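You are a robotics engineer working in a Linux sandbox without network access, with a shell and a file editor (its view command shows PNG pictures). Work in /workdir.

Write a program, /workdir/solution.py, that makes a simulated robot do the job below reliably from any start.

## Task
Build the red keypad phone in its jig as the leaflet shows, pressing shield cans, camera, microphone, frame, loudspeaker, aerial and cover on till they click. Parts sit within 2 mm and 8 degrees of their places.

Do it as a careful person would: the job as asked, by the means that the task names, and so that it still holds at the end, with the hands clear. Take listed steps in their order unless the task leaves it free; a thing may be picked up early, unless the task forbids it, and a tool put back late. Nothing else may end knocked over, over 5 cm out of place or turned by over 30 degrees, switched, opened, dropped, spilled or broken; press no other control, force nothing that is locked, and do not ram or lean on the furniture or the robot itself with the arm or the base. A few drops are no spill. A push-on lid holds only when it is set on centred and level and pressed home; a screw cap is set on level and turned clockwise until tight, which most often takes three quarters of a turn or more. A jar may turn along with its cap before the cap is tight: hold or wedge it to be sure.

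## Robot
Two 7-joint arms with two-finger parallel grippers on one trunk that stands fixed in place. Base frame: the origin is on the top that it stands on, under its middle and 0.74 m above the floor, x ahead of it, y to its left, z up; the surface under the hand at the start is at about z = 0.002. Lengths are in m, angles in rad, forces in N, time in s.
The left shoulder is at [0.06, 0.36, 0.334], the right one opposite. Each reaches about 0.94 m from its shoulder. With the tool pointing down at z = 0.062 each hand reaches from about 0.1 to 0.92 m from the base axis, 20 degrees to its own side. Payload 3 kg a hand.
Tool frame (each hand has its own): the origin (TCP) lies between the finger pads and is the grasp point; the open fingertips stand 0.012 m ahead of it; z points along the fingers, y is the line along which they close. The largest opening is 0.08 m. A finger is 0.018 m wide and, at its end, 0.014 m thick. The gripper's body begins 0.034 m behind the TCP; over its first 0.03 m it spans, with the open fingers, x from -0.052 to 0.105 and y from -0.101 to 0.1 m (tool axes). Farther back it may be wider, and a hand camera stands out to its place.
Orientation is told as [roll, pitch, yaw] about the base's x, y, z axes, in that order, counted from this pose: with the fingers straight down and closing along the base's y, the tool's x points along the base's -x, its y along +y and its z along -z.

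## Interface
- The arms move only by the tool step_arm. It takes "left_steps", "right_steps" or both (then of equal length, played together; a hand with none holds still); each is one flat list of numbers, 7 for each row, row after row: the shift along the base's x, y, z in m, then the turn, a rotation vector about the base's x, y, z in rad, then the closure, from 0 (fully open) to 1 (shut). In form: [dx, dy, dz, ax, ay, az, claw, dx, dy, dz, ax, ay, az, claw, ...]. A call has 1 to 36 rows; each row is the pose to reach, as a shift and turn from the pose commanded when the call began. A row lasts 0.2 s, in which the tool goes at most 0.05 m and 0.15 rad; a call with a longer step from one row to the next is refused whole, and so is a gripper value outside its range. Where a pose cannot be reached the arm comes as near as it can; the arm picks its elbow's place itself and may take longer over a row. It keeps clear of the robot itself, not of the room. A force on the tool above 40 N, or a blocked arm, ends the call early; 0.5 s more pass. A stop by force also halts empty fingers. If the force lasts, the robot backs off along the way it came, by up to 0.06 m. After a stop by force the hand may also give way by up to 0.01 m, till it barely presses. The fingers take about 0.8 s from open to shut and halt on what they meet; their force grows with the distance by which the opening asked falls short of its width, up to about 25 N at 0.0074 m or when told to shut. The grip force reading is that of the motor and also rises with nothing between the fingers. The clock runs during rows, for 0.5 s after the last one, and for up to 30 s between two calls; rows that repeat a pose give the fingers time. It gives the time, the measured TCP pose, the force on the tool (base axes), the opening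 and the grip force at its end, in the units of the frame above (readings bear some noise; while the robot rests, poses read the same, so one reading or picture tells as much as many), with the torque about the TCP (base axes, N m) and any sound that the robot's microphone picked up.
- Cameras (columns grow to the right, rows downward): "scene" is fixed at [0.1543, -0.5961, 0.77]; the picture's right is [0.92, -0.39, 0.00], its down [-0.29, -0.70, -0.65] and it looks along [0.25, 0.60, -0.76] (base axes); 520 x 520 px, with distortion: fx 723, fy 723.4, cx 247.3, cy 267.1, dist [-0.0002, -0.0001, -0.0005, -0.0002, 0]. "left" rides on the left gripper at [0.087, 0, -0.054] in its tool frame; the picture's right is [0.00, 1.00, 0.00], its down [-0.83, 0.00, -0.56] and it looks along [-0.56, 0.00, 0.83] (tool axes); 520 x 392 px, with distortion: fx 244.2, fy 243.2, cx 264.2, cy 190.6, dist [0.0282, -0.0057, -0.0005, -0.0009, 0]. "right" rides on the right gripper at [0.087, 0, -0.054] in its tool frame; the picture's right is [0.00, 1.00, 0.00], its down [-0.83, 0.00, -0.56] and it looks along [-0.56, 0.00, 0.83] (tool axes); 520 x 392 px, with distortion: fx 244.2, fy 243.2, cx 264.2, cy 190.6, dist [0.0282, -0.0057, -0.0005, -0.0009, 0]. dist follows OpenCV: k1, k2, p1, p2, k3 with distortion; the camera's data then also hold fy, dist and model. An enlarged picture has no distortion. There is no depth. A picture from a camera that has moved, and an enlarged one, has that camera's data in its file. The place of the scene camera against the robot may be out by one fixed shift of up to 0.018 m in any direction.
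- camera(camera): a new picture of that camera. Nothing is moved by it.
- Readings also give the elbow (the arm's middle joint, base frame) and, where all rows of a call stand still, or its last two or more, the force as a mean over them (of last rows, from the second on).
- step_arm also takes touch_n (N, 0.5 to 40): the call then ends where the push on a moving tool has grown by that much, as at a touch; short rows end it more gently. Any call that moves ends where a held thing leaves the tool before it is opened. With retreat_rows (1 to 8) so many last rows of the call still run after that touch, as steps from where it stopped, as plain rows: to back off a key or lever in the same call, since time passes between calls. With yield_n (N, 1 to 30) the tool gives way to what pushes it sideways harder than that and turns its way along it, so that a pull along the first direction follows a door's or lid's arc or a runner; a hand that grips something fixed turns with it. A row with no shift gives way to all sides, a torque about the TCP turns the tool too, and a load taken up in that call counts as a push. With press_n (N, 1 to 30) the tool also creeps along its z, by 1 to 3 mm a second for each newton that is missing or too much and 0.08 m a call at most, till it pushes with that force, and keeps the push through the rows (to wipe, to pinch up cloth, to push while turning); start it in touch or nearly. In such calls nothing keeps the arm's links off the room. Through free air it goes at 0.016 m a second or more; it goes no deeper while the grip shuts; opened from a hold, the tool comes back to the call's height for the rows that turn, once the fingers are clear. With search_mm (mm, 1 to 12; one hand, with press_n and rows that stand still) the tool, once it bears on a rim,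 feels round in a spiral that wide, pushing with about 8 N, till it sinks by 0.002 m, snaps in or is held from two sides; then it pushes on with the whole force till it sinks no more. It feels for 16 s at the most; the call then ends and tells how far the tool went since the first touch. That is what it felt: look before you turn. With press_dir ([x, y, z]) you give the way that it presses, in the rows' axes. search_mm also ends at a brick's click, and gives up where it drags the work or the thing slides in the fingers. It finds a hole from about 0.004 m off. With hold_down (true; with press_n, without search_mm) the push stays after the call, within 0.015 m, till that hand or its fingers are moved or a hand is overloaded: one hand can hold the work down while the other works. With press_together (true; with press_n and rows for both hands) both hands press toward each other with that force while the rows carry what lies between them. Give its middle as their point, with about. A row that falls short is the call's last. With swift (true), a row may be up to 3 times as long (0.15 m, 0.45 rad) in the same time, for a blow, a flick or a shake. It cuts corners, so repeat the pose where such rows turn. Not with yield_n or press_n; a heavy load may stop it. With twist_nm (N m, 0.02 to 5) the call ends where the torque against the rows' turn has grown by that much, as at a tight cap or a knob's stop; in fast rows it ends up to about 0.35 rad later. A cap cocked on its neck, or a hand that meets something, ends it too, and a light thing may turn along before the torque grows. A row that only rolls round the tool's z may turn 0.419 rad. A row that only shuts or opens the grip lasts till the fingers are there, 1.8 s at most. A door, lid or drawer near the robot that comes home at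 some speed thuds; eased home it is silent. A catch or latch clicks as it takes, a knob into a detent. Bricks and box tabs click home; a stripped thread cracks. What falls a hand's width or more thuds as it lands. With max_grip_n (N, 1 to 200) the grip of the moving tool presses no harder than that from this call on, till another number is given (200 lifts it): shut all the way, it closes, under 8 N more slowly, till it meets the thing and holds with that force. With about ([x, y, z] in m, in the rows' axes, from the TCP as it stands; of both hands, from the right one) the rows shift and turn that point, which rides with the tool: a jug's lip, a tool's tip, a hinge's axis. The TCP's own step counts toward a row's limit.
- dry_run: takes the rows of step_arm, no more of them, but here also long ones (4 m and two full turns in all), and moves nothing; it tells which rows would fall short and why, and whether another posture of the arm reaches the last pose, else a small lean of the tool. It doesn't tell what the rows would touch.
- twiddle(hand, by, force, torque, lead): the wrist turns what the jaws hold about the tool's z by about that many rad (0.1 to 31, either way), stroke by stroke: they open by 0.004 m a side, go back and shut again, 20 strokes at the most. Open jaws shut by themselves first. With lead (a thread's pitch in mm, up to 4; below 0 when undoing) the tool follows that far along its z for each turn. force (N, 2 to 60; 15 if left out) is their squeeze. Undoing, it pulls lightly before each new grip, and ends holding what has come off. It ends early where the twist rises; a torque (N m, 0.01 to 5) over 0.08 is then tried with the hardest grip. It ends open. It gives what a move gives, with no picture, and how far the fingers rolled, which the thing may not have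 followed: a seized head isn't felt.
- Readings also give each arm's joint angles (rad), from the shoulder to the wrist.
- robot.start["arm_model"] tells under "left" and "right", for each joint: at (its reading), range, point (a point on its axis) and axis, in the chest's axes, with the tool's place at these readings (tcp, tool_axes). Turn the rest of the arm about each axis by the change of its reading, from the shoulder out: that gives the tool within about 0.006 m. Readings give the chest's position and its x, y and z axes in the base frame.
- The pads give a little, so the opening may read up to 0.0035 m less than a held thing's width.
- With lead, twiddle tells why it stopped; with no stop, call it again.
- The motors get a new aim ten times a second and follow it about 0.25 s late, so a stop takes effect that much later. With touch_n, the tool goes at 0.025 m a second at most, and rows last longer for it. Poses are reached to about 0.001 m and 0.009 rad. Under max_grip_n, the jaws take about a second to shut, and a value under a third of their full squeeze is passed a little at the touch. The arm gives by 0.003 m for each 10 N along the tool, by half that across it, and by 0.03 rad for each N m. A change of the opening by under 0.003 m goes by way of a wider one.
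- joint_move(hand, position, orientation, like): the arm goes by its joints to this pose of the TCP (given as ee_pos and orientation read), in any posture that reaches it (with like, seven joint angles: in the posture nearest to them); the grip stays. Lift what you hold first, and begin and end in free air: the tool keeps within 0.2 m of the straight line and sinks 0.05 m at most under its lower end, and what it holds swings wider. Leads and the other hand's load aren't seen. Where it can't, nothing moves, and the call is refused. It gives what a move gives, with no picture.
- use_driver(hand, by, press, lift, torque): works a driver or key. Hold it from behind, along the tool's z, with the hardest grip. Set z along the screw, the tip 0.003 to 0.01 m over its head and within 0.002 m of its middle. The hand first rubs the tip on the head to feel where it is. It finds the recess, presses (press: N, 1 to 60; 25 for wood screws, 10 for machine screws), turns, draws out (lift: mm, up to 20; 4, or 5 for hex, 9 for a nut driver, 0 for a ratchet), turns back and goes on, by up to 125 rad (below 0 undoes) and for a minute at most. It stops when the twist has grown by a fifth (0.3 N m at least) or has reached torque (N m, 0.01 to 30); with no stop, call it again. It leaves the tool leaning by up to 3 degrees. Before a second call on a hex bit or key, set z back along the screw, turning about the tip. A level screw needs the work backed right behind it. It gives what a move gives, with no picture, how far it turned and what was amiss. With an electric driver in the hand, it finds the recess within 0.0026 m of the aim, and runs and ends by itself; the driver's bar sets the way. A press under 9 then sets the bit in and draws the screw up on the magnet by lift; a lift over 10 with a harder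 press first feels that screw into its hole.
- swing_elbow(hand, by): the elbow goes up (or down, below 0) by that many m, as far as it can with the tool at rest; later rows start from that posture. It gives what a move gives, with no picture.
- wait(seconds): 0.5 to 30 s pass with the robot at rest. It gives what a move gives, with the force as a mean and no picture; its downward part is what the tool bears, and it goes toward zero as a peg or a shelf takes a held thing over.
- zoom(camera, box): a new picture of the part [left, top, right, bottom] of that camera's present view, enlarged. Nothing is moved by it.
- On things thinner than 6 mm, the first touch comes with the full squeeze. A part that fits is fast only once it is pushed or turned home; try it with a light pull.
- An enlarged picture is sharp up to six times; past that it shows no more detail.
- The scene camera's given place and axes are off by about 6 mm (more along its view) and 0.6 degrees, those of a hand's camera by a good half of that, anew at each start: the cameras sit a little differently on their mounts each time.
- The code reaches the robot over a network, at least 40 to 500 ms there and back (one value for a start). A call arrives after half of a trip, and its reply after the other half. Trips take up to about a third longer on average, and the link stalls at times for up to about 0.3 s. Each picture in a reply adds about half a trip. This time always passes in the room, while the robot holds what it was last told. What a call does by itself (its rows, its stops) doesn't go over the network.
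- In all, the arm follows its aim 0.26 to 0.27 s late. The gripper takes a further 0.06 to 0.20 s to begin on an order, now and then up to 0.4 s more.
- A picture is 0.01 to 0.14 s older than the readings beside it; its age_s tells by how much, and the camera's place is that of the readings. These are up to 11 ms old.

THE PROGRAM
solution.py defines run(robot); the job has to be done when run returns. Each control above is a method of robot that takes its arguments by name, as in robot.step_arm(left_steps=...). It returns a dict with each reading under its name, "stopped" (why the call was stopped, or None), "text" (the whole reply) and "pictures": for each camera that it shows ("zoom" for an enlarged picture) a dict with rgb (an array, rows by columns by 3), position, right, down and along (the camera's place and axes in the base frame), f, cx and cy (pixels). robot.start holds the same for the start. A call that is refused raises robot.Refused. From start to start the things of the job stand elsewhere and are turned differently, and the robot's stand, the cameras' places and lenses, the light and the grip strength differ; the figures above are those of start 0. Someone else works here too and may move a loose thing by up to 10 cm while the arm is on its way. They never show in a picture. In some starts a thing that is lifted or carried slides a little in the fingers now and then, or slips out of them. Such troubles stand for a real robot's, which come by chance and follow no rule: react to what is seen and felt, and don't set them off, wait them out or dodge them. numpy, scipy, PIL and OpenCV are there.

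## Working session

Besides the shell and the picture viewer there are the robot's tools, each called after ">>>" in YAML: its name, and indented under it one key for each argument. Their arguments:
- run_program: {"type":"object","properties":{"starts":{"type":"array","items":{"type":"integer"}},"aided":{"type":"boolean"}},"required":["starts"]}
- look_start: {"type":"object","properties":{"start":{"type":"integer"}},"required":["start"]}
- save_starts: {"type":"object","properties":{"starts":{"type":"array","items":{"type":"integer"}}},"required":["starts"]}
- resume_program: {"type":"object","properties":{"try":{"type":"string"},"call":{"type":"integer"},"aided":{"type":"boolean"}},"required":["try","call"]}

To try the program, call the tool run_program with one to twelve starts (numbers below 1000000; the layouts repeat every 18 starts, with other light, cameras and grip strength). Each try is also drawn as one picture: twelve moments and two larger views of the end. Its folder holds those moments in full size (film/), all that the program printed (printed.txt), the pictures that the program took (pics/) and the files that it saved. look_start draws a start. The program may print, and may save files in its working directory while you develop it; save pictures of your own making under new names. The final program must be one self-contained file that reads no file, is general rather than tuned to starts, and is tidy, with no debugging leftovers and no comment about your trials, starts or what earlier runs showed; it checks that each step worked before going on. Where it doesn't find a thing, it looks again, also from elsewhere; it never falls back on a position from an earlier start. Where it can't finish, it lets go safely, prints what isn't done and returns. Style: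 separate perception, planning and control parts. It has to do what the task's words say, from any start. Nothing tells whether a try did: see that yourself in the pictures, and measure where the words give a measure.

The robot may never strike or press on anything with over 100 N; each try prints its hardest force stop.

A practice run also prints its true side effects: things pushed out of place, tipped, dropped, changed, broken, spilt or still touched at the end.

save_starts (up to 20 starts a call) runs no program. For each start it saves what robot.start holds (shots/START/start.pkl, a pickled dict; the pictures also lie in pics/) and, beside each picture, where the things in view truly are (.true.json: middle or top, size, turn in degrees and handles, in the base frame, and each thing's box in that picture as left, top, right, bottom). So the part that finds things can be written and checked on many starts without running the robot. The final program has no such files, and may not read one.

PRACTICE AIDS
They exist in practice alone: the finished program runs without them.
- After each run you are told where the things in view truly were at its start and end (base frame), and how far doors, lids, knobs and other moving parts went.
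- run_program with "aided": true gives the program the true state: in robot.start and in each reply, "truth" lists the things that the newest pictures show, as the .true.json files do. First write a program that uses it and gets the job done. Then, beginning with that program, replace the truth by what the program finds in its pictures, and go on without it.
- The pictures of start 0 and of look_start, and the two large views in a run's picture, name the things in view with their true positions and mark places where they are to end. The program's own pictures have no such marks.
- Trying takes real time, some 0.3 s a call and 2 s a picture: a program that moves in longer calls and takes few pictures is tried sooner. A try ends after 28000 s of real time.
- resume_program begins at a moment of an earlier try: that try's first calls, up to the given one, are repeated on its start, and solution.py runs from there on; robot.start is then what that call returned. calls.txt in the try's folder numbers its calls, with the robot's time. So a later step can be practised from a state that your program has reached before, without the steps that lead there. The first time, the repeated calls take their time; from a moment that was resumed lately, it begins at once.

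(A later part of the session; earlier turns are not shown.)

```bash
cd /workdir && cat src/b_models.py
```

```text
# ======================================================================================
# Part models: flat patches stacked from the bottom up, as seen from above.
# A part's origin is the middle of its underside, and its +y points to the phone's top.
# ======================================================================================


def box(x, y, width, length, radius=0.0):
    """Counter-clockwise outline of a rectangle with rounded corners."""
    outline = []
    for quarter, (sx, sy) in enumerate([(1, 1), (-1, 1), (-1, -1), (1, -1)]):
        for angle in (quarter + np.linspace(0, 1, 7 if radius else 1)) * np.pi / 2:
            outline.append([x + sx * (width / 2 - radius) + radius * np.cos(angle),
                            y + sy * (length / 2 - radius) + radius * np.sin(angle)])
    return np.array(outline)


def disc(x, y, diameter):
    angles = np.linspace(0, 2 * np.pi, 32, endpoint=False)
    return np.c_[x + diameter / 2 * np.cos(angles), y + diameter / 2 * np.sin(angles)]


@dataclass
class Patch:
    outline: np.ndarray
    z: float
    colour: tuple = None  # None: an opening
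    foot: float = None  # the patch tops a block that reaches down to here
    lip: float = None  # height of a recess's edge


def pocket(outer, inner, top, floor, rim_colour, floor_colour):
    """A rim with a chamfered lead-in round a recess."""
    return [Patch(outer, top, rim_colour), Patch(inner, floor, floor_colour, lip=top - 1)]


def log_colour(rgb):
    return np.log(np.asarray(rgb, np.float32) + 20)


class Model:
    """The shape and look of a thing: a height map, sample points on its edges and on its faces."""

    CELL = 0.2

    def __init__(self, patches, symmetry=1):
        self.patches, self.symmetry = patches, symmetry
        corners = np.vstack([p.outline for p in patches])
        self.size = np.r_[np.ptp(corners, axis=0), max(p.z for p in patches)]
        self.radius = np.linalg.norm(corners, axis=1).max()
        self.corner = corners.min(0) - 2
        self.labels = np.full(np.ceil((self.size[1::-1] + 4) / self.CELL).astype(int), -1, np.int32)
        for i, patch in enumerate(patches):
            cells = np.round((patch.outline - self.corner) / self.CELL * 16).astype(np.int32)
            cv2.fillPoly(self.labels, [cells], i, shift=4)
        self.known = np.array([p.colour is not None for p in patches] + [False])
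        self.heights = np.where(self.known, [p.z for p in patches] + [0], -np.inf)
        self.colours = log_colour([p.colour or (0, 0, 0) for p in patches] + [(0, 0, 0)])
        self.points, self.normals, self.contrasts, self.owners = self._edge_samples()
        self.face_points, self.face_owners = self._face_samples()
        self.template = self._template()

    def label_at(self, xy):
        cells = np.round((xy[..., :2] - self.corner) / self.CELL).astype(int)
        cells = np.clip(cells, 0, np.array(self.labels.shape[::-1]) - 1)
        return self.labels[cells[..., 1], cells[..., 0]]

    def height_at(self, xy):
        return self.heights[self.label_at(xy)]

    def _edge_samples(self):
        samples = []
        for i, patch in enumerate(self.patches):
            ring = np.vstack([patch.outline, patch.outline[:1]])
            along = np.r_[0, np.cumsum(np.linalg.norm(np.diff(ring, axis=0), axis=1))]
            count = int(max(12, along[-1] / np.clip(self.radius / 14, 0.5, 2.5)))
            at = (np.arange(count) + 0.5) * along[-1] / count
            side = np.searchsorted(along, at) - 1
            tangent = unit(ring[side + 1] - ring[side])
            xy = ring[side] + tangent * (at - along[side])[:, None]
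            normal = np.c_[tangent[:, 1], -tangent[:, 0]]
            inner, outer = self.label_at(xy - 0.35 * normal), self.label_at(xy + 0.35 * normal)
            contrast = self.colours[i] - self.colours[outer]
            signed = self.known[i] & self.known[outer] & (np.linalg.norm(contrast, axis=1) > 0.4)
            contrast = unit(contrast) * signed[:, None]
            keep = (inner == i) & (outer < i)
            for z in [patch.lip or patch.z] + ([] if patch.foot is None else [patch.foot]):
                rows = np.c_[xy, np.full(count, z), normal, np.zeros(count), contrast, np.full(count, i)]
                samples.append(rows[keep])
        samples = np.vstack(samples)
        return samples[:, :3], samples[:, 3:6], samples[:, 6:9], samples[:, 9].astype(int)

    def _face_samples(self):
        step = self.radius / 22
        xy = np.mgrid[-self.radius:self.radius:step, -self.radius:self.radius:step].reshape(2, -1).T
        labels = self.label_at(xy)
        keep = self.known[labels]
        for shift in ((1, 0), (0, 1), (-1, 0), (0, -1)):
            keep &= self.label_at(xy + np.array(shift) * max(0.4, step / 3)) == labels
        return np.c_[xy, self.heights[labels]][keep], labels[keep]

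    def _template(self):
        """A few edge points with their normals, and a few face points with their colours, for a coarse search."""
        def spread(chosen, count):
            chosen = np.flatnonzero(chosen)
            return chosen[np.unique(np.linspace(0, len(chosen) - 1, count).astype(int))] if len(chosen) else chosen

        upper = np.array([self.patches[i].foot != z for i, z in zip(self.owners, self.points[:, 2])])
        broad = np.array([np.ptp(p.outline, axis=0).min() > self.radius / 20 + 0.45 for p in self.patches])
        marked = (self.contrasts.any(1) | ~self.known[self.owners]) & broad[self.owners]
        edges = np.r_[spread(upper & (self.owners == 0), 36), spread(upper & marked, 24)]
        shades, shade_of = np.unique(self.colours[self.face_owners], axis=0, return_inverse=True)
        shares = np.sqrt(np.bincount(shade_of.ravel()))
        faces = np.concatenate([spread(shade_of.ravel() == i, round(24 * share / shares.sum()))
                                for i, share in enumerate(shares)])
        return self.points[edges], self.normals[edges], self.face_points[faces], shades, shade_of.ravel()[faces]

    def turned_to(self, T, yaw):
        """Of the poses that look the same as T, the one nearest to the yaw."""
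        turn = wrap(yaw - yaw_of(T))
        return T @ flat(0, 0, 0, turn - wrap(turn, 2 * np.pi / self.symmetry) if self.symmetry else turn)

    def rim(self, T):
        """Points round the thing's lower and upper outline."""
        return apply(T, self.points[self.owners == 0])

    def hides(self, points, eye):
        """Whether the thing stands between the points and the eye; all in its own frame."""
        rays = eye - points
        rises = np.array([0.5, 1.0, 1.7, 2.6, 3.8, 5.5, 8.0])[:, None, None]
        probes = points + rays / np.maximum(rays[:, 2:], 1.0) * rises
        return np.any(self.height_at(probes) > probes[..., 2] + 0.3, axis=0)


RED, BLACK, GOLD, STEEL = (125, 42, 38), (48, 50, 52), (185, 152, 78), (180, 178, 168)
GREEN, WHITE, CHIP = (46, 92, 72), (188, 188, 178), (40, 42, 40)


def jig_model():
    patches = [Patch(box(0, 0, 91.8, 161.8, 6), 9.45, (154, 151, 142))]
    for sx, sy in itertools.product((-1, 1), repeat=2):
        for thickness, top in ((4.6, 12.4), (2.4, 14.5)):
            patches += [Patch(box(sx * (32 - thickness / 2), sy * 58.3, thickness, 12), top, BLACK, foot=10),
                        Patch(box(sx * 21.4, sy * (69 - thickness / 2), 12, thickness), top, BLACK, foot=10)]
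    return Model(patches, symmetry=2)


def tray_model(width):
    return Model([Patch(box(0, 0, width, 146, 8), 4, (150, 155, 155))], symmetry=2)


def shell_model():
    return Model(
        [Patch(box(0, 0, 54, 128, 4.5), 7.2, RED, foot=0.3), Patch(box(0, 0, 50.8, 124.8, 3), 1.2, RED, lip=6.5)]
        + pocket(box(0, 17.1, 47.6, 63.6, 2.5), box(0, 17.1, 43.7, 59.6, 0.8), 4.8, 1.2, RED, RED)
        + pocket(box(0, 54.3, 18.2, 10.2, 2.5), box(0, 54.3, 15.6, 7.6, 1.3), 4.8, 1.2, RED, RED)
        + [Patch(box(0, 18.6, 37.9, 50.8, 0.8), 1.4, (40, 41, 35)), Patch(box(0, 54.3, 9.6, 1.5, 0.7), 1.3, BLACK),
           Patch(box(0, -38.6, 42.6, 40.7), 0.6)])


def earpiece_model():
    return Model([Patch(box(0, 0, 15, 7, 1), 2.6, BLACK, foot=0), Patch(box(0, 0, 8, 5, 0.6), 2.8, STEEL),
                  Patch(box(-5.7, 0, 1.4, 4), 2.9, GOLD), Patch(box(5.7, 0, 1.4, 4), 2.9, GOLD)], symmetry=2)


def display_model():
    return Model([Patch(box(0, 0, 43, 59, 0.8), 2.4, (142, 140, 130), foot=0),
                  Patch(box(0, 13.2, 26, 9), 2.45, WHITE), Patch(box(0, -19.8, 24, 17.6), 2.45, (160, 105, 48)),
                  Patch(box(0, -24.6, 16, 3.7), 3.2, GOLD)])


def keypad_model():
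    domes = [Patch(disc(x, y, 4.3), 4.7, (132, 132, 121)) for x in (-15, 0, 15) for y in (1.7, -4.4, -11, -17.6)]
    return Model([Patch(box(0, 0, 49.7, 46.8, 3), 4.5, (180, 180, 170), foot=2.4),
                  Patch(box(-17, 14, 9.5, 10.7, 2.5), 4.7, (70, 131, 90)),
                  Patch(box(17, 14, 9.5, 10.7, 2.5), 4.7, (167, 81, 76))] + domes)


def board_model():
    chips = [(-9, 29, 17.7, 13.5, 2.4), (13.5, 29, 8.5, 6.4, 2.4), (-12, 6, 9.2, 9.2, 1.7), (3, 7, 6.2, 7.2, 1.7),
             (-16, -44, 6.1, 6.1, 1.7)]
    contacts = [Patch(box(x, y, 1.3, 4.2), 3.5, GOLD) for x in (-2.5, 0, 2.5) for y in (-18.3, -25.3)]
    return Model(
        [Patch(box(0, 0, 50, 124, 3), 1.0, GREEN, foot=0)]
        + pocket(box(0, 50, 11.4, 11.4, 1.8), box(0, 50, 8.9, 8.9, 0.6), 3.6, 1.0, STEEL, GREEN)
        + pocket(box(14, -53, 9.8, 9.8, 2.2), box(14, -53, 7.5, 7.5, 1.2), 2.5, 1.0, STEEL, GREEN)
        + [Patch(box(-9, 29, 22.1, 18, 1), 2.3, STEEL), Patch(box(-9, 29, 20.6, 16.4, 0.4), 1, GREEN, lip=2.7),
           Patch(box(13.5, 29, 13.1, 10.9, 1), 2.3, STEEL), Patch(box(13.5, 29, 11.6, 9.4, 0.4), 1, GREEN, lip=2.7)]
        + [Patch(box(x, y, w, h), z, CHIP) for x, y, w, h, z in chips]
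        + [Patch(box(15, 4.1, 4, 6), 2.1, STEEL), Patch(box(-6.1, -54.9, 8, 6), 2.8, STEEL),
           Patch(box(0, -21.8, 17, 27, 0.5), 3.3, STEEL), Patch(box(0, -21.8, 10.9, 12.8), 3.45, CHIP)] + contacts)


def can_model(width, length, height):
    holes = [Patch(disc(sx * width / 4, sy * length / 4, 1.05), height, BLACK) for sx in (-1, 1) for sy in (-1, 1)]
    return Model([Patch(box(0, 0, width - 0.15, length - 0.15, 1.2), height - 0.2, STEEL, foot=0)] + holes, symmetry=2)


def microphone_model():
    return Model([Patch(box(0, 0, 7, 7, 0.9), 2.1, (58, 96, 144), foot=0), Patch(disc(0, 0, 4.35), 2.3, GOLD)],
                 symmetry=4)


def camera_model():
    return Model([Patch(box(0, 0, 8.4, 8.4, 0.4), 3.6, BLACK, foot=0), Patch(disc(0, 0, 6.4), 5.6, BLACK),
                  Patch(disc(0, 0, 3.2), 5.7, (40, 60, 95))], symmetry=4)


def frame_model():
    rims = [(box(-15.4, 52.4, 10, 16, 2), box(-15.4, 52.4, 7.8, 13.8, 1), 6.3),
            (box(15, 54, 13, 12, 2), box(15, 54, 10.8, 9.8, 1), 6.3),
            (disc(-8, 26, 27.1), disc(-8, 26, 24.6), 6.4), (disc(14.7, 20, 12.9), disc(14.7, 20, 10.8), 5.5),
            (box(0, -19.1, 43.2, 58.2, 2.5), box(0, -19.1, 40.8, 55.8, 1), 6.4),
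            (box(0, -54.7, 42.8, 12, 2), box(0, -54.7, 40.8, 9.9, 1), 5.5)]
    return Model(
        [Patch(box(0, 0, 50, 124, 3), 6.3, BLACK, foot=0.1), Patch(box(0, 0, 47.4, 121.6, 2), 3.8, BLACK, lip=6.9)]
        + [patch for outer, inner, top in rims for patch in pocket(outer, inner, top, 3.8, BLACK, BLACK)]
        + [Patch(box(0, 50, 12, 12), 3.8), Patch(box(0, -22, 16, 26.1), 3.8),
           Patch(np.array([(8.1, -12.6), (12.1, -9), (8.1, -9)]), 3.85, WHITE)]
        + [Patch(box(x, 6.9, 1.9, 3.8), 4, GOLD) for x in (-15, -11.5, -8)])


def aerial_model():
    bars = [(-10.4, 2.5, 14), (-12, -2.5, 11), (-10.4, 0, 8), (-2, 0, 4.8)]
    posts = [(-16.8, 0, 6), (-7, -1.25, 3.5), (-3.9, 1.25, 3.5)]
    trace = [box(s * x, s * y, w, 1.1) for x, y, w in bars for s in (-1, 1)]
    trace += [box(s * x, s * y, 1.1, h) for x, y, h in posts for s in (-1, 1)]
    return Model([Patch(box(0, 0, 40, 9, 1), 4, BLACK, foot=0)] + [Patch(t, 4.1, (175, 124, 85)) for t in trace],
                 symmetry=2)


def motor_model():
    return Model([Patch(disc(0, 0, 10), 2.8, STEEL, foot=0), Patch(disc(0, 0, 7.2), 3.1, (181, 160, 75))], symmetry=0)


def loudspeaker_model():
    return Model([Patch(disc(0, 0, 24), 4, BLACK, foot=0), Patch(disc(0, 0, 15), 5.3, STEEL)], symmetry=0)


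def sim_model():
    outline = np.array([(7.5, -12.5), (7.5, 9.5), (4.5, 12.5), (-7.5, 12.5), (-7.5, -12.5)])
    return Model([Patch(outline, 0.8, (207, 179, 64), foot=0)])


def torch_model():
    return Model([Patch(box(0, 0, 10, 9, 1), 5.6, WHITE, foot=0), Patch(disc(0, 0, 3), 5.8, (196, 184, 102))],
                 symmetry=2)


def jack_model():
    pads = [Patch(box(x, y, 1.1, 2.2), 5.1, (210, 165, 80)) for x in (-2, 2) for y in (-3, 3)]
    return Model([Patch(box(0, 0, 7, 13, 0.5), 5, (194, 114, 59), foot=0)] + pads, symmetry=2)


def battery_model():
    contacts = [Patch(box(x, 23.6, 2.3, 6.3), 6.6, GOLD) for x in (-15, -11.5, -8)]
    return Model([Patch(box(0, 0, 40, 55, 0.8), 6.5, (48, 70, 104), foot=0),
                  Patch(box(0, 22.5, 38, 8.3), 6.55, WHITE)] + contacts)


def cover_model():
    slots = [Patch(box(-7.8, 26.2 + 3.2 * k, w, 1.2, 0.6), 11.6, BLACK) for k, w in
             ((-2, 12), (-1, 17), (0, 19), (1, 17), (2, 12))]
    return Model([Patch(box(0, 0, 54, 128, 4.5), 10.7, RED, foot=0), Patch(box(0, 50.2, 13, 13, 3), 11.6, BLACK),
                  Patch(disc(15, 54.1, 7), 11.6, WHITE)] + slots)
```

```bash
cd /workdir && cat src/c_see.py src/f_plan.py
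```

```text
# ======================================================================================
# Perception: hand cameras
# ======================================================================================

PICTURE = np.array([520, 392])
NOMINAL_FOCAL = 244.0
NOMINAL_MOUNT = np.array([[0, -0.8271, -0.5621, 86.5], [1, 0, 0, 0], [0, -0.5621, 0.8271, -53.7], [0, 0, 0, 1]])
MAT_BLUE = np.array([46, 107, 130])


def is_blue(rgb):
    red, green, blue = np.moveaxis(np.asarray(rgb, np.float32), -1, 0)
    return (blue > 1.8 * red) & (green > 1.7 * red) & (blue > green) & (blue > 30)


def is_green(rgb):
    red, green, blue = np.moveaxis(np.asarray(rgb, np.float32), -1, 0)
    return (green > 1.35 * red) & (green > 1.08 * blue) & (green > 30)


class Eye:
    """A hand camera: how it sits on its tool, and how its reported place differs from the tool's readings."""

    def __init__(self):
        self.mount = NOMINAL_MOUNT.copy()
        self.focal_gain = 1.0
        self.colour_gain = np.ones(3)
        self.differences, self.blues = [], np.zeros((0, 3))

    def balance(self, rgb):
        """Sets the colour gains by the blue mat, where the picture shows some of it."""
        pixels = rgb[::6, ::6]
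        self.blues = np.vstack([self.blues, pixels[is_blue(pixels)]])
        if len(self.blues) > 200:
            self.colour_gain = MAT_BLUE / np.median(self.blues, axis=0)

    def tool_pose(self, picture, reading):
        """The tool's pose from the camera's reported place, which is steadier than the reading."""
        camera = np.eye(4)
        axes = np.array([picture["right"], picture["down"], picture["along"]]).T
        camera[:3, :3], camera[:3, 3] = Rotation.from_matrix(axes).as_matrix(), 1000 * np.array(picture["position"])
        expected = reading @ NOMINAL_MOUNT
        self.differences.append(np.r_[camera[:3, 3] - expected[:3, 3], rotvec(camera @ inverse(expected))])
        bias = np.mean(self.differences, axis=0)
        camera[:3, :3] = pose(turn=-bias[3:])[:3, :3] @ camera[:3, :3]
        return shifted(camera, -bias[:3]) @ inverse(NOMINAL_MOUNT)


class View:
    """One enlarged picture, with the pose of the tool and the opening of the fingers at the time."""

    def __init__(self, picture, eye, tool, opening):
        self.image = log_colour(picture["rgb"] * eye.colour_gain)
        self.focal, self.centre = picture["f"], np.array([picture["cx"], picture["cy"]])
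        self.eye, self.tool, self.opening = eye, tool, opening

    @property
    def camera(self):
        return self.tool @ self.eye.mount

    def project(self, points):
        local = apply(inverse(self.camera), points)
        return local[..., :2] / np.maximum(local[..., 2:], 1.0) * self.focal * self.eye.focal_gain + self.centre

    def pixel_size(self, point):
        return np.linalg.norm(point - self.camera[:3, 3]) / self.focal

    def sees(self, points, margin=3):
        """Whether the points lie in the picture, and not behind a finger."""
        pixels = self.project(points)
        inside = np.all((pixels > margin) & (pixels < PICTURE - 1 - margin), axis=-1)
        start = self.eye.mount[:3, 3]
        rays = apply(inverse(self.tool), points) - start
        half = self.opening / 2
        for side, (width, thickness, z0, z1) in itertools.product((-1, 1), [(9.5, 15, -12, 12.3), (14, 32, -45, -8)]):
            corners = np.array([[-width, side * (half + 0.6), z0], [width, side * (half + thickness), z1]])
            crossings = (corners.reshape(2, *[1] * (rays.ndim - 1), 3) - start) / (rays + 1e-9)
            enter, leave = crossings.min(0).max(-1), crossings.max(0).min(-1)
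            inside &= (enter > leave) | (enter > 0.995)
        return inside

    def sample(self, pixels, blur=0.0):
        image = cv2.GaussianBlur(self.image, (0, 0), blur) if blur > 0.6 else self.image
        return cv2.remap(image, pixels.astype(np.float32), None, cv2.INTER_LINEAR, borderMode=cv2.BORDER_REPLICATE)

    def shows(self, test, points):
        """Whether the points, in rows and columns, are in view and their colour passes the test."""
        return self.sees(points) & test(np.exp(self.sample(self.project(points), 0.8)) - 20)


# ======================================================================================
# Perception: fitting a model's edges to pictures
# ======================================================================================

LEVEL = np.array([50, 50, 1e-3, 1e-5, 1e-5, 1.0])  # how far a fit may go: shift along and turn about x, y, z
UPRIGHT = np.array([50, 50, 50, 1e-5, 1e-5, 1.0])
FREE = np.array([50, 50, 50, 1.0, 1.0, 1.0])


class Trace:
    """The strength of the picture's edges along short lines across a model's visible edges."""

    HALF = 14
    FAINT = 0.025

    def __init__(self, model, T, view, reach, cover=()):
        eye = view.camera[:3, 3]
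        points = apply(T, model.points)
        seen = view.sees(points) & ~model.hides(model.points, apply(inverse(T), eye))
        for other, place in cover:
            seen &= ~other.hides(apply(inverse(place), points), apply(inverse(place), eye))
        self.view, self.index, points = view, np.flatnonzero(seen), points[seen]
        self.pixels = view.project(points)
        outward = model.normals[seen] @ T[:3, :3].T
        along = unit(view.project(points + 0.1 * np.cross(T[:3, 2], outward)) - self.pixels)
        self.across = along[:, ::-1] * [1, -1]
        self.across *= np.sign(np.sum(self.across * (view.project(points + 0.1 * outward) - self.pixels), 1))[:, None]
        self.pixel_size = view.pixel_size(T[:3, 3])
        self.step = max(0.7, reach / self.pixel_size / (self.HALF - 3))
        self.offsets = np.arange(-self.HALF, self.HALF + 1) * self.step
        local = apply(inverse(view.camera), points)
        slope = np.c_[self.across * view.focal, -np.sum(self.across * (self.pixels - view.centre), 1)] / local[:, 2:]
        slope = slope @ view.camera[:3, :3].T
        self.jacobian = np.c_[slope, np.cross(points - T[:3, 3], slope)]
        self.strength = np.zeros((len(points), len(self.offsets)))
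        if len(points):
            lines = self.pixels[:, None] + self.across[:, None] * self.offsets[:, None]
            sideways = np.array([-1.5, 0, 1.5])[:, None, None, None] * self.step * along[:, None]
            taps = view.sample((lines + sideways).reshape(-1, len(self.offsets), 2), 0.5 * self.step)
            gradient = gaussian_filter1d(taps.reshape(3, *lines.shape[:2], 3).mean(0), 1.0, axis=1, order=1)
            contrast = model.contrasts[seen][:, None]
            signed = np.maximum(-np.sum(gradient * contrast, -1), 0)
            self.strength = np.where(contrast.any(-1), signed, np.linalg.norm(gradient, axis=-1))

    def peaks(self):
        """Per line, 0 to 1 at each local peak of the edge strength, and 0 elsewhere."""
        s = self.strength
        peak = (s >= np.roll(s, 1, 1)) & (s > np.roll(s, -1, 1))
        peak[:, [0, -1]] = False
        return peak * s**2 / (s**2 + self.FAINT**2) * np.sqrt(s / (s.max(1, keepdims=True, initial=0) + 1e-9))

    def nearest(self, window):
        """Per line, the offset in pixels and the weight of the best edge within about the window."""
        spread = max(window / self.pixel_size, 1.5)
        merit = self.peaks() * np.exp(-0.5 * (self.offsets / spread) ** 2)
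        rows, best = np.arange(len(merit)), np.clip(merit.argmax(1), 1, 2 * self.HALF - 1)
        before, here, after = (self.strength[rows, best + k] for k in (-1, 0, 1))
        between_steps = np.clip((before - after) / (2 * (before - 2 * here + after) - 1e-9), -0.5, 0.5)
        return self.offsets[best] + between_steps * self.step, merit[rows, best]


def moved(T, change):
    """T shifted and turned about its own origin, in base axes."""
    out = pose(turn=change[3:]) @ T
    out[:3, 3] = T[:3, 3] + change[:3]
    return out


def sweep(model, T, views, reach, cover=()):
    """The best pose on a grid of shifts and turns within the thing's own plane."""
    steps = np.linspace(-reach, reach, 11)
    turns = steps * min(1 / model.radius, 0.2 / reach) if model.symmetry else [0.0]
    grid = np.array(list(itertools.product(steps, steps, turns)))
    changes = np.c_[grid[:, :2] @ T[:3, :2].T, grid[:, 2:] * T[:3, 2]]
    score = -1e-3 * np.linalg.norm(grid, axis=1)
    for view in views:
        trace = Trace(model, T, view, 1.3 * reach, cover)
        merit = gaussian_filter1d(trace.peaks(), 1.2, axis=1, mode="constant")
        cells = np.round(changes @ trace.jacobian.T / trace.step).astype(int) + trace.HALF
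        score += merit[np.arange(len(merit)), np.clip(cells, 0, 2 * trace.HALF)].sum(1)
    return moved(T, changes[score.argmax()])


@dataclass
class Fit:
    pose: np.ndarray
    support: float  # share of the visible edges that the pictures show
    likeness: float  # share of the visible faces that have their colour
    visible: float  # share of the edges in view

    @property
    def score(self):
        return self.support * self.likeness


def fit(model, T, views, reach=3.0, freedom=LEVEL, cover=(), axes=np.eye(4)):
    """Refines a pose that is out by up to about reach. The freedom is given along the axes."""
    start, spin = T, np.kron(np.eye(2), axes[:3, :3])
    stiffness = spin @ np.diag((freedom * [1, 1, 1, 1, 1, 1 if model.symmetry else 1e-3]) ** -2) @ spin.T
    while reach > 0.7:
        T = sweep(model, T, views, reach, cover)
        reach /= 3
    for window in (0.7, 0.5, 0.35, 0.25):
        rows, targets, weights = [], [], []
        for view in views:
            trace = Trace(model, T, view, 2.5 * window, cover)
            offsets, merit = trace.nearest(window)
            noise = max(0.25, 0.8 * trace.pixel_size) / trace.pixel_size
            rows.append(trace.jacobian / noise), targets.append(offsets / noise), weights.append(merit)
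        rows, targets, weights = np.vstack(rows), np.concatenate(targets), np.concatenate(weights)
        gone = np.r_[T[:3, 3] - start[:3, 3], rotvec(T @ inverse(start))]
        change = np.zeros(6)
        for _ in range(4):
            w = weights / (1 + (targets - rows @ change) ** 2) / 4
            change = np.linalg.solve(rows.T * w @ rows + stiffness, rows.T * w @ targets - stiffness @ gone)
        T = moved(T, change)
    visible = len(weights) / len(model.points) / len(views)
    return Fit(T, float(weights.mean()) if len(weights) else 0.0, likeness(model, T, views, cover), visible)


def colour_match(seen, expected):
    """0 to 1: how alike two log colours are. Brightness counts for little."""
    difference = seen - expected
    brightness = difference.mean(-1)
    tint = difference - brightness[..., None]
    return 1 / (1 + (np.sum(tint**2, -1) / 0.25**2 + brightness**2 / 0.6**2) ** 2 / 4)


def likeness(model, T, views, cover=()):
    matches = []
    points = apply(T, model.face_points)
    for view in views:
        eye = view.camera[:3, 3]
        seen = view.sees(points) & ~model.hides(model.face_points, apply(inverse(T), eye))
        for other, place in cover:
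            seen &= ~other.hides(apply(inverse(place), points), apply(inverse(place), eye))
        if seen.any():
            colours = view.sample(view.project(points[seen])[None], 1.0)[0]
            matches.append(colour_match(colours, model.colours[model.face_owners[seen]]))
    return float(np.concatenate(matches).mean()) if matches else 0.0


def along_sight(T, view, rise):
    """T moved along the line of sight until it is higher by the rise."""
    ray = T[:3, 3] - view.camera[:3, 3]
    return shifted(T, ray * rise / ray[2])


def resolve(model, T, views, cover=(), heights=(0, -4, 4, -8, 8, -12, 12)):
    """The pose from several pictures, given one that suits the first but may be at a wrong height or slope."""
    starts = [along_sight(T, views[0], h) for h in heights if -3 < T[2, 3] + h < 32]
    fits = []
    for start in starts or [T]:
        fits.append(fit(model, fit(model, start, views, 2.0, UPRIGHT, cover).pose, views, 0.7, FREE, cover))
        if fits[-1].support > 0.75:
            break
    return max(fits, key=lambda f: f.score)


def calibrate(model, T, views):
    """Sets the mount and the focal length of the camera by pictures of a thing whose height is known."""
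    eye, height = views[0].eye, T[2, 3]

    def place(unknowns):
        eye.mount, eye.focal_gain = NOMINAL_MOUNT @ pose(unknowns[:3], unknowns[3:6]), 1 + unknowns[6]
        return flat(*unknowns[7:9], height, unknowns[9])

    def misses(unknowns):
        there = place(unknowns)
        out = [w * np.sum(across * (view.project(apply(there, points)) - pixels), 1)
               for view, points, pixels, across, w in edges]
        return np.concatenate([*out, unknowns[:7] / [8, 8, 8, 0.02, 0.02, 0.02, 0.004]])

    unknowns = np.r_[np.zeros(7), T[:2, 3], yaw_of(T)]
    for reach, rises in ((8.0, (0, -2.5, 2.5, -5, 5, -7.5, 7.5)), (2.0, (0, -1.5, 1.5)), (0.7, (0,))):
        edges, T = [], place(unknowns)
        for view in views:
            alone = max((fit(model, along_sight(T, view, rise), [view], reach, UPRIGHT) for rise in rises),
                        key=lambda f: f.support)
            trace = Trace(model, alone.pose, view, 0.7)
            offsets, merit = trace.nearest(0.3)
            pixels = trace.pixels + trace.across * offsets[:, None]
            weight = merit * trace.pixel_size / 0.25 * (alone.support > 0.55)
            edges.append((view, model.points[trace.index], pixels, trace.across, weight))
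        unknowns = least_squares(misses, unknowns, loss="soft_l1", x_scale="jac").x
    return fit(model, place(unknowns), views, 0.7)
# ======================================================================================
# Planning: keeping clear. Arms are balls; all clearances are counted beyond a margin.
# ======================================================================================

TIP = 12.3  # from the TCP to the fingertips
TRAVEL_HEIGHT = 55.0  # of the TCP: the fingertips then clear all that lies flat on the bench
ROOM_MARGIN, SELF_MARGIN = 3.0, 18.0
CLUTTER = 17.0  # the height of things that lie about
HAND_BALLS = np.array([(0, y, -68, 34) for y in (-68, -34, 0, 34, 68)]
                      + [(x, y, -46, 12) for x in (-16, 16) for y in (-89, 89)]
                      + [(92, 0, -65, 21), (55, 0, -88, 20), (-38, 0, -61, 22), (0, -64, -128, 28)]
                      + [(0, 0, -125, 50), (0, 0, -165, 50), (0, 0, -235, 50)])
FINGER_BALLS = np.array([(0, y, z, r) for y in (-44, 0, 44) for z, r in ((-24, 16), (0, 11))])
NOBODY = np.array([[[0, 0, 1e4, 0]]])


class Room:
    """The walls, and a height map of what stands tall on the bench."""

    CELL = 5.0
    CORNER = np.array([50.0, -800.0, 0.0])
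    SHAPE = (150, 360, 76)

    def __init__(self):
        self.ground = np.moveaxis(np.indices(self.SHAPE[:2]), 0, -1) * self.CELL + self.CORNER[:2]
        self.far_wall = self.left_wall = self.heights = self.distances = None
        self.clutter = np.full(self.SHAPE[:2], CLUTTER)

    def furnish(self, far_wall, left_wall, heights):
        self.far_wall, self.left_wall, self.heights = far_wall, left_wall, heights
        free = np.arange(self.SHAPE[2]) * self.CELL >= heights[..., None]
        self.distances = (distance_transform_edt(free).astype(np.float32) - 0.5) * self.CELL

    def strew(self, things, ground):
        """Notes how low a small ball may come over what lies flat on the bench."""
        self.clutter = np.where(ground.green_mat[ground.cell_of(self.ground)], CLUTTER, MAT_TOP)
        for model, T in things:
            self.clutter = np.maximum(self.clutter, top_of(model, T) - beyond(model, T, self.ground).clip(0) ** 2 / 40)

    def over_clutter(self, points):
        cells = np.moveaxis((points - self.CORNER)[..., :2] / self.CELL, -1, 0)
        return points[..., 2] - map_coordinates(self.clutter, cells, order=0, mode="nearest")

    def distance(self, points):
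        cells = np.moveaxis((points - self.CORNER) / self.CELL, -1, 0)
        things = map_coordinates(self.distances, cells, order=1, mode="nearest")
        return np.minimum(things, np.minimum(self.far_wall - points[..., 0], self.left_wall - points[..., 1]))


def gaps(a, b):
    """Least distance between two sets of balls (n, k, 4), for each of the n postures."""
    apart = np.linalg.norm(a[:, :, None, :3] - b[:, None, :, :3], axis=-1)
    return (apart - a[:, :, None, 3] - b[:, None, :, 3]).min((1, 2))


class Planner:
    """Chooses postures for one arm, and ways between them."""

    def __init__(self, kinematics, room, mast, scene_camera):
        self.kinematics, self.room = kinematics, room
        x, y, top = kinematics.shoulder
        self.stand = np.array([(x, y, top - depth, 78 if depth >= 200 else 58) for depth in range(0, 330, 40)]
                              + [(*mast[:2], z, 30) for z in range(20, 700, 35)] + [(mast[0] + 50, mast[1], 50, 35)]
                              + [(*scene_camera, 50)])[None]
        self.other = NOBODY
        self.load, self.floor = np.zeros((0, 4)), TRAVEL_HEIGHT
        self.refused = np.full((1, 7), 9.0)  # postures that the robot would not take
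        self.random = np.random.default_rng(0)

    def carry(self, points=(), floor=TRAVEL_HEIGHT):
        """Takes account of a load, given by points in the tool's frame, and of the height that it needs of the TCP."""
        self.load, self.floor = np.array([(*point, 5) for point in points]).reshape(-1, 4), floor

    def shun(self, q):
        self.refused = np.vstack([self.refused, q])

    def balls(self, q):
        """Balls (n, k, 4) of the upper arm, of the forearm with the hand, and of the fingers; and the tool poses."""
        points, axes, tools = self.kinematics.forward(q)
        shoulder, upper, elbow, wrist = (points[:, i] for i in (1, 2, 3, 4))

        def ball(centre, radius):
            return np.c_[centre, np.full(len(centre), radius)]

        def carried(local):
            centres = np.einsum("nij,kj->nki", tools[:, :3, :3], local[:, :3]) + tools[:, None, :3, 3]
            return np.dstack([centres, np.tile(local[:, 3], (len(tools), 1))])

        inner = [ball(joint + side * axes[:, i], 62) for joint, i in ((shoulder, 1), (elbow, 3)) for side in (-60, 60)]
        inner += [ball(shoulder + share * (upper - shoulder), 62) for share in (0.4, 0.7)]
        outer = [ball(wrist + share * (elbow - wrist), 60) for share in (0, 0.55, 0.75)]
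        outer += [ball(wrist + share * (elbow - wrist) - 72 * axes[:, 5], 52) for share in (0, 0.25)]
        outer = np.concatenate([np.stack(outer, 1), carried(HAND_BALLS)], axis=1)
        return np.stack(inner, 1), outer, carried(np.vstack([FINGER_BALLS, self.load])), tools

    def body(self, q):
        """The balls that the other arm keeps clear of; it gives the shoulder's housings a wide berth."""
        points, axes, _ = self.kinematics.forward(q)
        housings = [[(*points[0, 1] + side * axes[0, 1] + 30 * UP, 88) for side in (-80, 80)]]
        return np.concatenate([*self.balls(q)[:3], self.stand[:, :9], housings], axis=1) + [0, 0, 0, 10]

    def clearance(self, q):
        """Clearances (n, 2) from the room and from the robot itself, and the tool poses."""
        inner, outer, fingers, tools = self.balls(q)
        whole = np.concatenate([inner, outer, fingers], axis=1)
        room = (self.room.distance(whole[..., :3]) - np.where(whole[..., 3] > 40, 1.15, 1) * whole[..., 3]).min(1)
        room = np.minimum(room, (self.room.over_clutter(outer[..., :3]) - outer[..., 3]).min(1))
        hand = np.concatenate([outer[:, 5:], fingers], axis=1)
        own = [gaps(whole[:, 6:], self.stand), gaps(hand, inner[:, [0, 1, 4, 5]]) + 15,
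               gaps(inner[:, 2:], self.stand[:, 9:]), gaps(whole, self.other),
               SELF_MARGIN + 100 * (np.abs(np.atleast_2d(q)[:, None] - self.refused).max(-1).min(1) - 0.2)]
        return np.c_[room - ROOM_MARGIN, np.min(own, axis=0) - SELF_MARGIN], tools

    def postures(self, T):
        """The clear postures that reach T, and how awkward each is."""
        q = self.kinematics.postures(T)
        joint_room = self.kinematics.joint_room(q)
        q, joint_room = q[joint_room > 0.03], joint_room[joint_room > 0.03]
        if not len(q):
            return q, np.zeros(0)
        clear = self.clearance(q)[0]
        snug = (clear - [0, 12]).min(1)
        elbow = self.kinematics.forward(q)[0][:, 3] - self.kinematics.shoulder
        outward = unit((T[:3, 3] - self.kinematics.shoulder) * [1, 1, 0])
        cost = (np.abs(np.cross(outward, elbow)[:, 2]) / 100 + np.maximum(60 - elbow[:, 2], 0) / 50
                + 4 * np.maximum(1 - joint_room / 0.25, 0) ** 2 + 4 * np.maximum(1 - snug / 35, 0) ** 2 + np.maximum(-snug, 0) / 3
                + 0.5 * np.abs(q[:, 4]) + np.maximum(np.abs(q[:, 2]) - 0.8, 0))
        return q[clear.min(1) > 0], cost[clear.min(1) > 0]

    def rate(self, poses):
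        """Postures for the first pose from which the others follow by short moves, and the cost of each."""
        q, cost = self.postures(poses[-1])
        for T in poses[-2::-1]:
            if not len(q):
                break
            before, own = self.postures(T)
            step = np.abs(before[:, None] - q).max(-1)
            onward = np.where(step < 0.45, cost + 3 * step, np.inf).min(1)
            q, cost = before[onward < np.inf], ((own + onward) / 2)[onward < np.inf]
        return q, cost

    def effort(self, poses):
        return self.rate(poses)[1].min(initial=np.inf)

    def is_free(self, start, goal, berth):
        """Whether turning the joints evenly keeps clear, stays high, and keeps near the straight line.

        Away from its ends, the way gives the room a berth.
        """
        turn = np.abs(goal - start).max()
        shares = np.linspace(0, 1, int(turn / 0.025) + 3)[:, None]
        clear, tools = self.clearance(start + shares * (goal - start))
        path = tools[:, :3, 3]
        off_line = np.linalg.norm(path - path[0] - shares * (path[-1] - path[0]), axis=1)
        wanted = np.minimum(clear[0] + 2 * berth * turn * shares, clear[-1] + 2 * berth * turn * (1 - shares))
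        return (np.all(clear > np.minimum(wanted, berth) - 1) and off_line.max() < 150
                and path[:, 2].min() > max(min(path[0, 2], path[-1, 2]) - 40, min(self.floor, *path[[0, -1], 2]) - 3)
                and (-tools[:, 2, 2]).min() > min(-tools[0, 2, 2], -tools[-1, 2, 2], 0.8) - 0.1)

    def waypoints(self, start, goal, spread, count):
        """Clear postures scattered round the way between two others, with the fingers down."""
        found = []
        for share in self.random.uniform(-0.2, 1.2, count).clip(0, 1):
            middle = start + share * (goal - start)
            first, there, last = self.kinematics.forward([start, middle, goal])[2]
            spot = first[:3, 3] + share * (last[:3, 3] - first[:3, 3]) + self.random.normal(0, spread, 3) * [1, 1, 0]
            height = max(spot[2], self.floor + 4) + abs(self.random.normal(0, 1.5 * spread))
            yaw = yaw_of(there @ FINGERS_DOWN) + self.random.normal(0, spread / 100)
            q, cost = self.postures(tool_down(*spot[:2], height, yaw))
            if len(q):
                found += [q[np.argmin(np.linalg.norm(q - near, axis=1) + 0.15 * cost)] for near in (start, middle, goal)]
        return np.unique(np.reshape(found, (-1, 7)), axis=0)

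    def route(self, start, goal, berth, spread, count):
        """The shortest free chain of postures to the goal, over scattered waypoints; None where there is none."""
        nodes = np.vstack([start, goal, self.waypoints(start, goal, spread, count)])
        lengths = np.linalg.norm((nodes[:, None] - nodes) * [1, 1, 1, 1, 1, 1, 0.5], axis=-1)
        lengths = 0.4 + lengths + 0.1 * lengths**2
        free = set()
        for _ in range(4 * count + 1):
            total, onward = dijkstra(lengths, indices=1, return_predecessors=True)
            if np.isinf(total[0]):
                return None
            chain = [0]
            while chain[-1] != 1:
                chain.append(onward[chain[-1]])
            for a, b in zip(chain, chain[1:]):
                if (a, b) not in free and not self.is_free(nodes[a], nodes[b], berth):
                    lengths[a, b] = lengths[b, a] = np.inf
                    break
                free.add((a, b))
            else:
                return list(nodes[chain[1:]])
        return None

    def stages(self, start, goal, straighten, splits=3):
        """The way to the goal, cut into stages until the tool keeps its height and its slope."""
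        middle = (start + goal) / 2
        first, there, last = self.kinematics.forward([start, middle, goal])[2]
        lean = [inverse(levelled_tool(T)) @ T for T in (first, last)]
        off = (first[:3, 3] + last[:3, 3]) / 2 - there[:3, 3]
        wanted = shifted(levelled_tool(there), off * [straighten, straighten, 1]) @ between(*lean, 0.5)
        if splits and (not -5 < off[2] < 2 or straighten * np.linalg.norm(off) > 15 or wanted[:3, 2] @ there[:3, 2] < 0.9995):
            q = self.postures(wanted)[0]
            if len(q):
                q = q[np.linalg.norm(q - middle, axis=1).argmin()]
                return self.stages(start, q, straighten, splits - 1) + self.stages(q, goal, straighten, splits - 1)
        return [goal]

    def low_route(self, start, goal):
        """A free way on which a load stays low, so that it has not far to fall; None where there is none."""
        for straighten, berth in ((0, 20), (1, 20), (0, 10), (1, 10)):
            way = self.stages(start, goal, straighten)
            if all(self.is_free(a, b, berth) for a, b in zip([start, *way], way)):
                return way
        return None

    def way_to(self, start, poses):
        """Postures that lead to the first of the poses; None where there are none."""
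        goals, cost = self.rate(poses)
        cost = cost + 0.6 * np.linalg.norm(goals - start, axis=1)
        for _ in range(4):
            if not np.isfinite(cost).any():
                break
            goal = goals[cost.argmin()]
            way = self.low_route(start, goal) if len(self.load) else None
            log(*(["    low", way and len(way), "floor %.0f" % self.floor] if len(self.load) else []), end="\n" * bool(len(self.load)))
            for search in ((20, 0, 0), (20, 25, 8), (20, 70, 25), (10, 25, 10), (0, 100, 70)):
                way = way or self.route(start, goal, *search)
            if way:
                return way
            cost[np.abs(goals - goal).max(1) < 0.3] = np.inf
        return None
```

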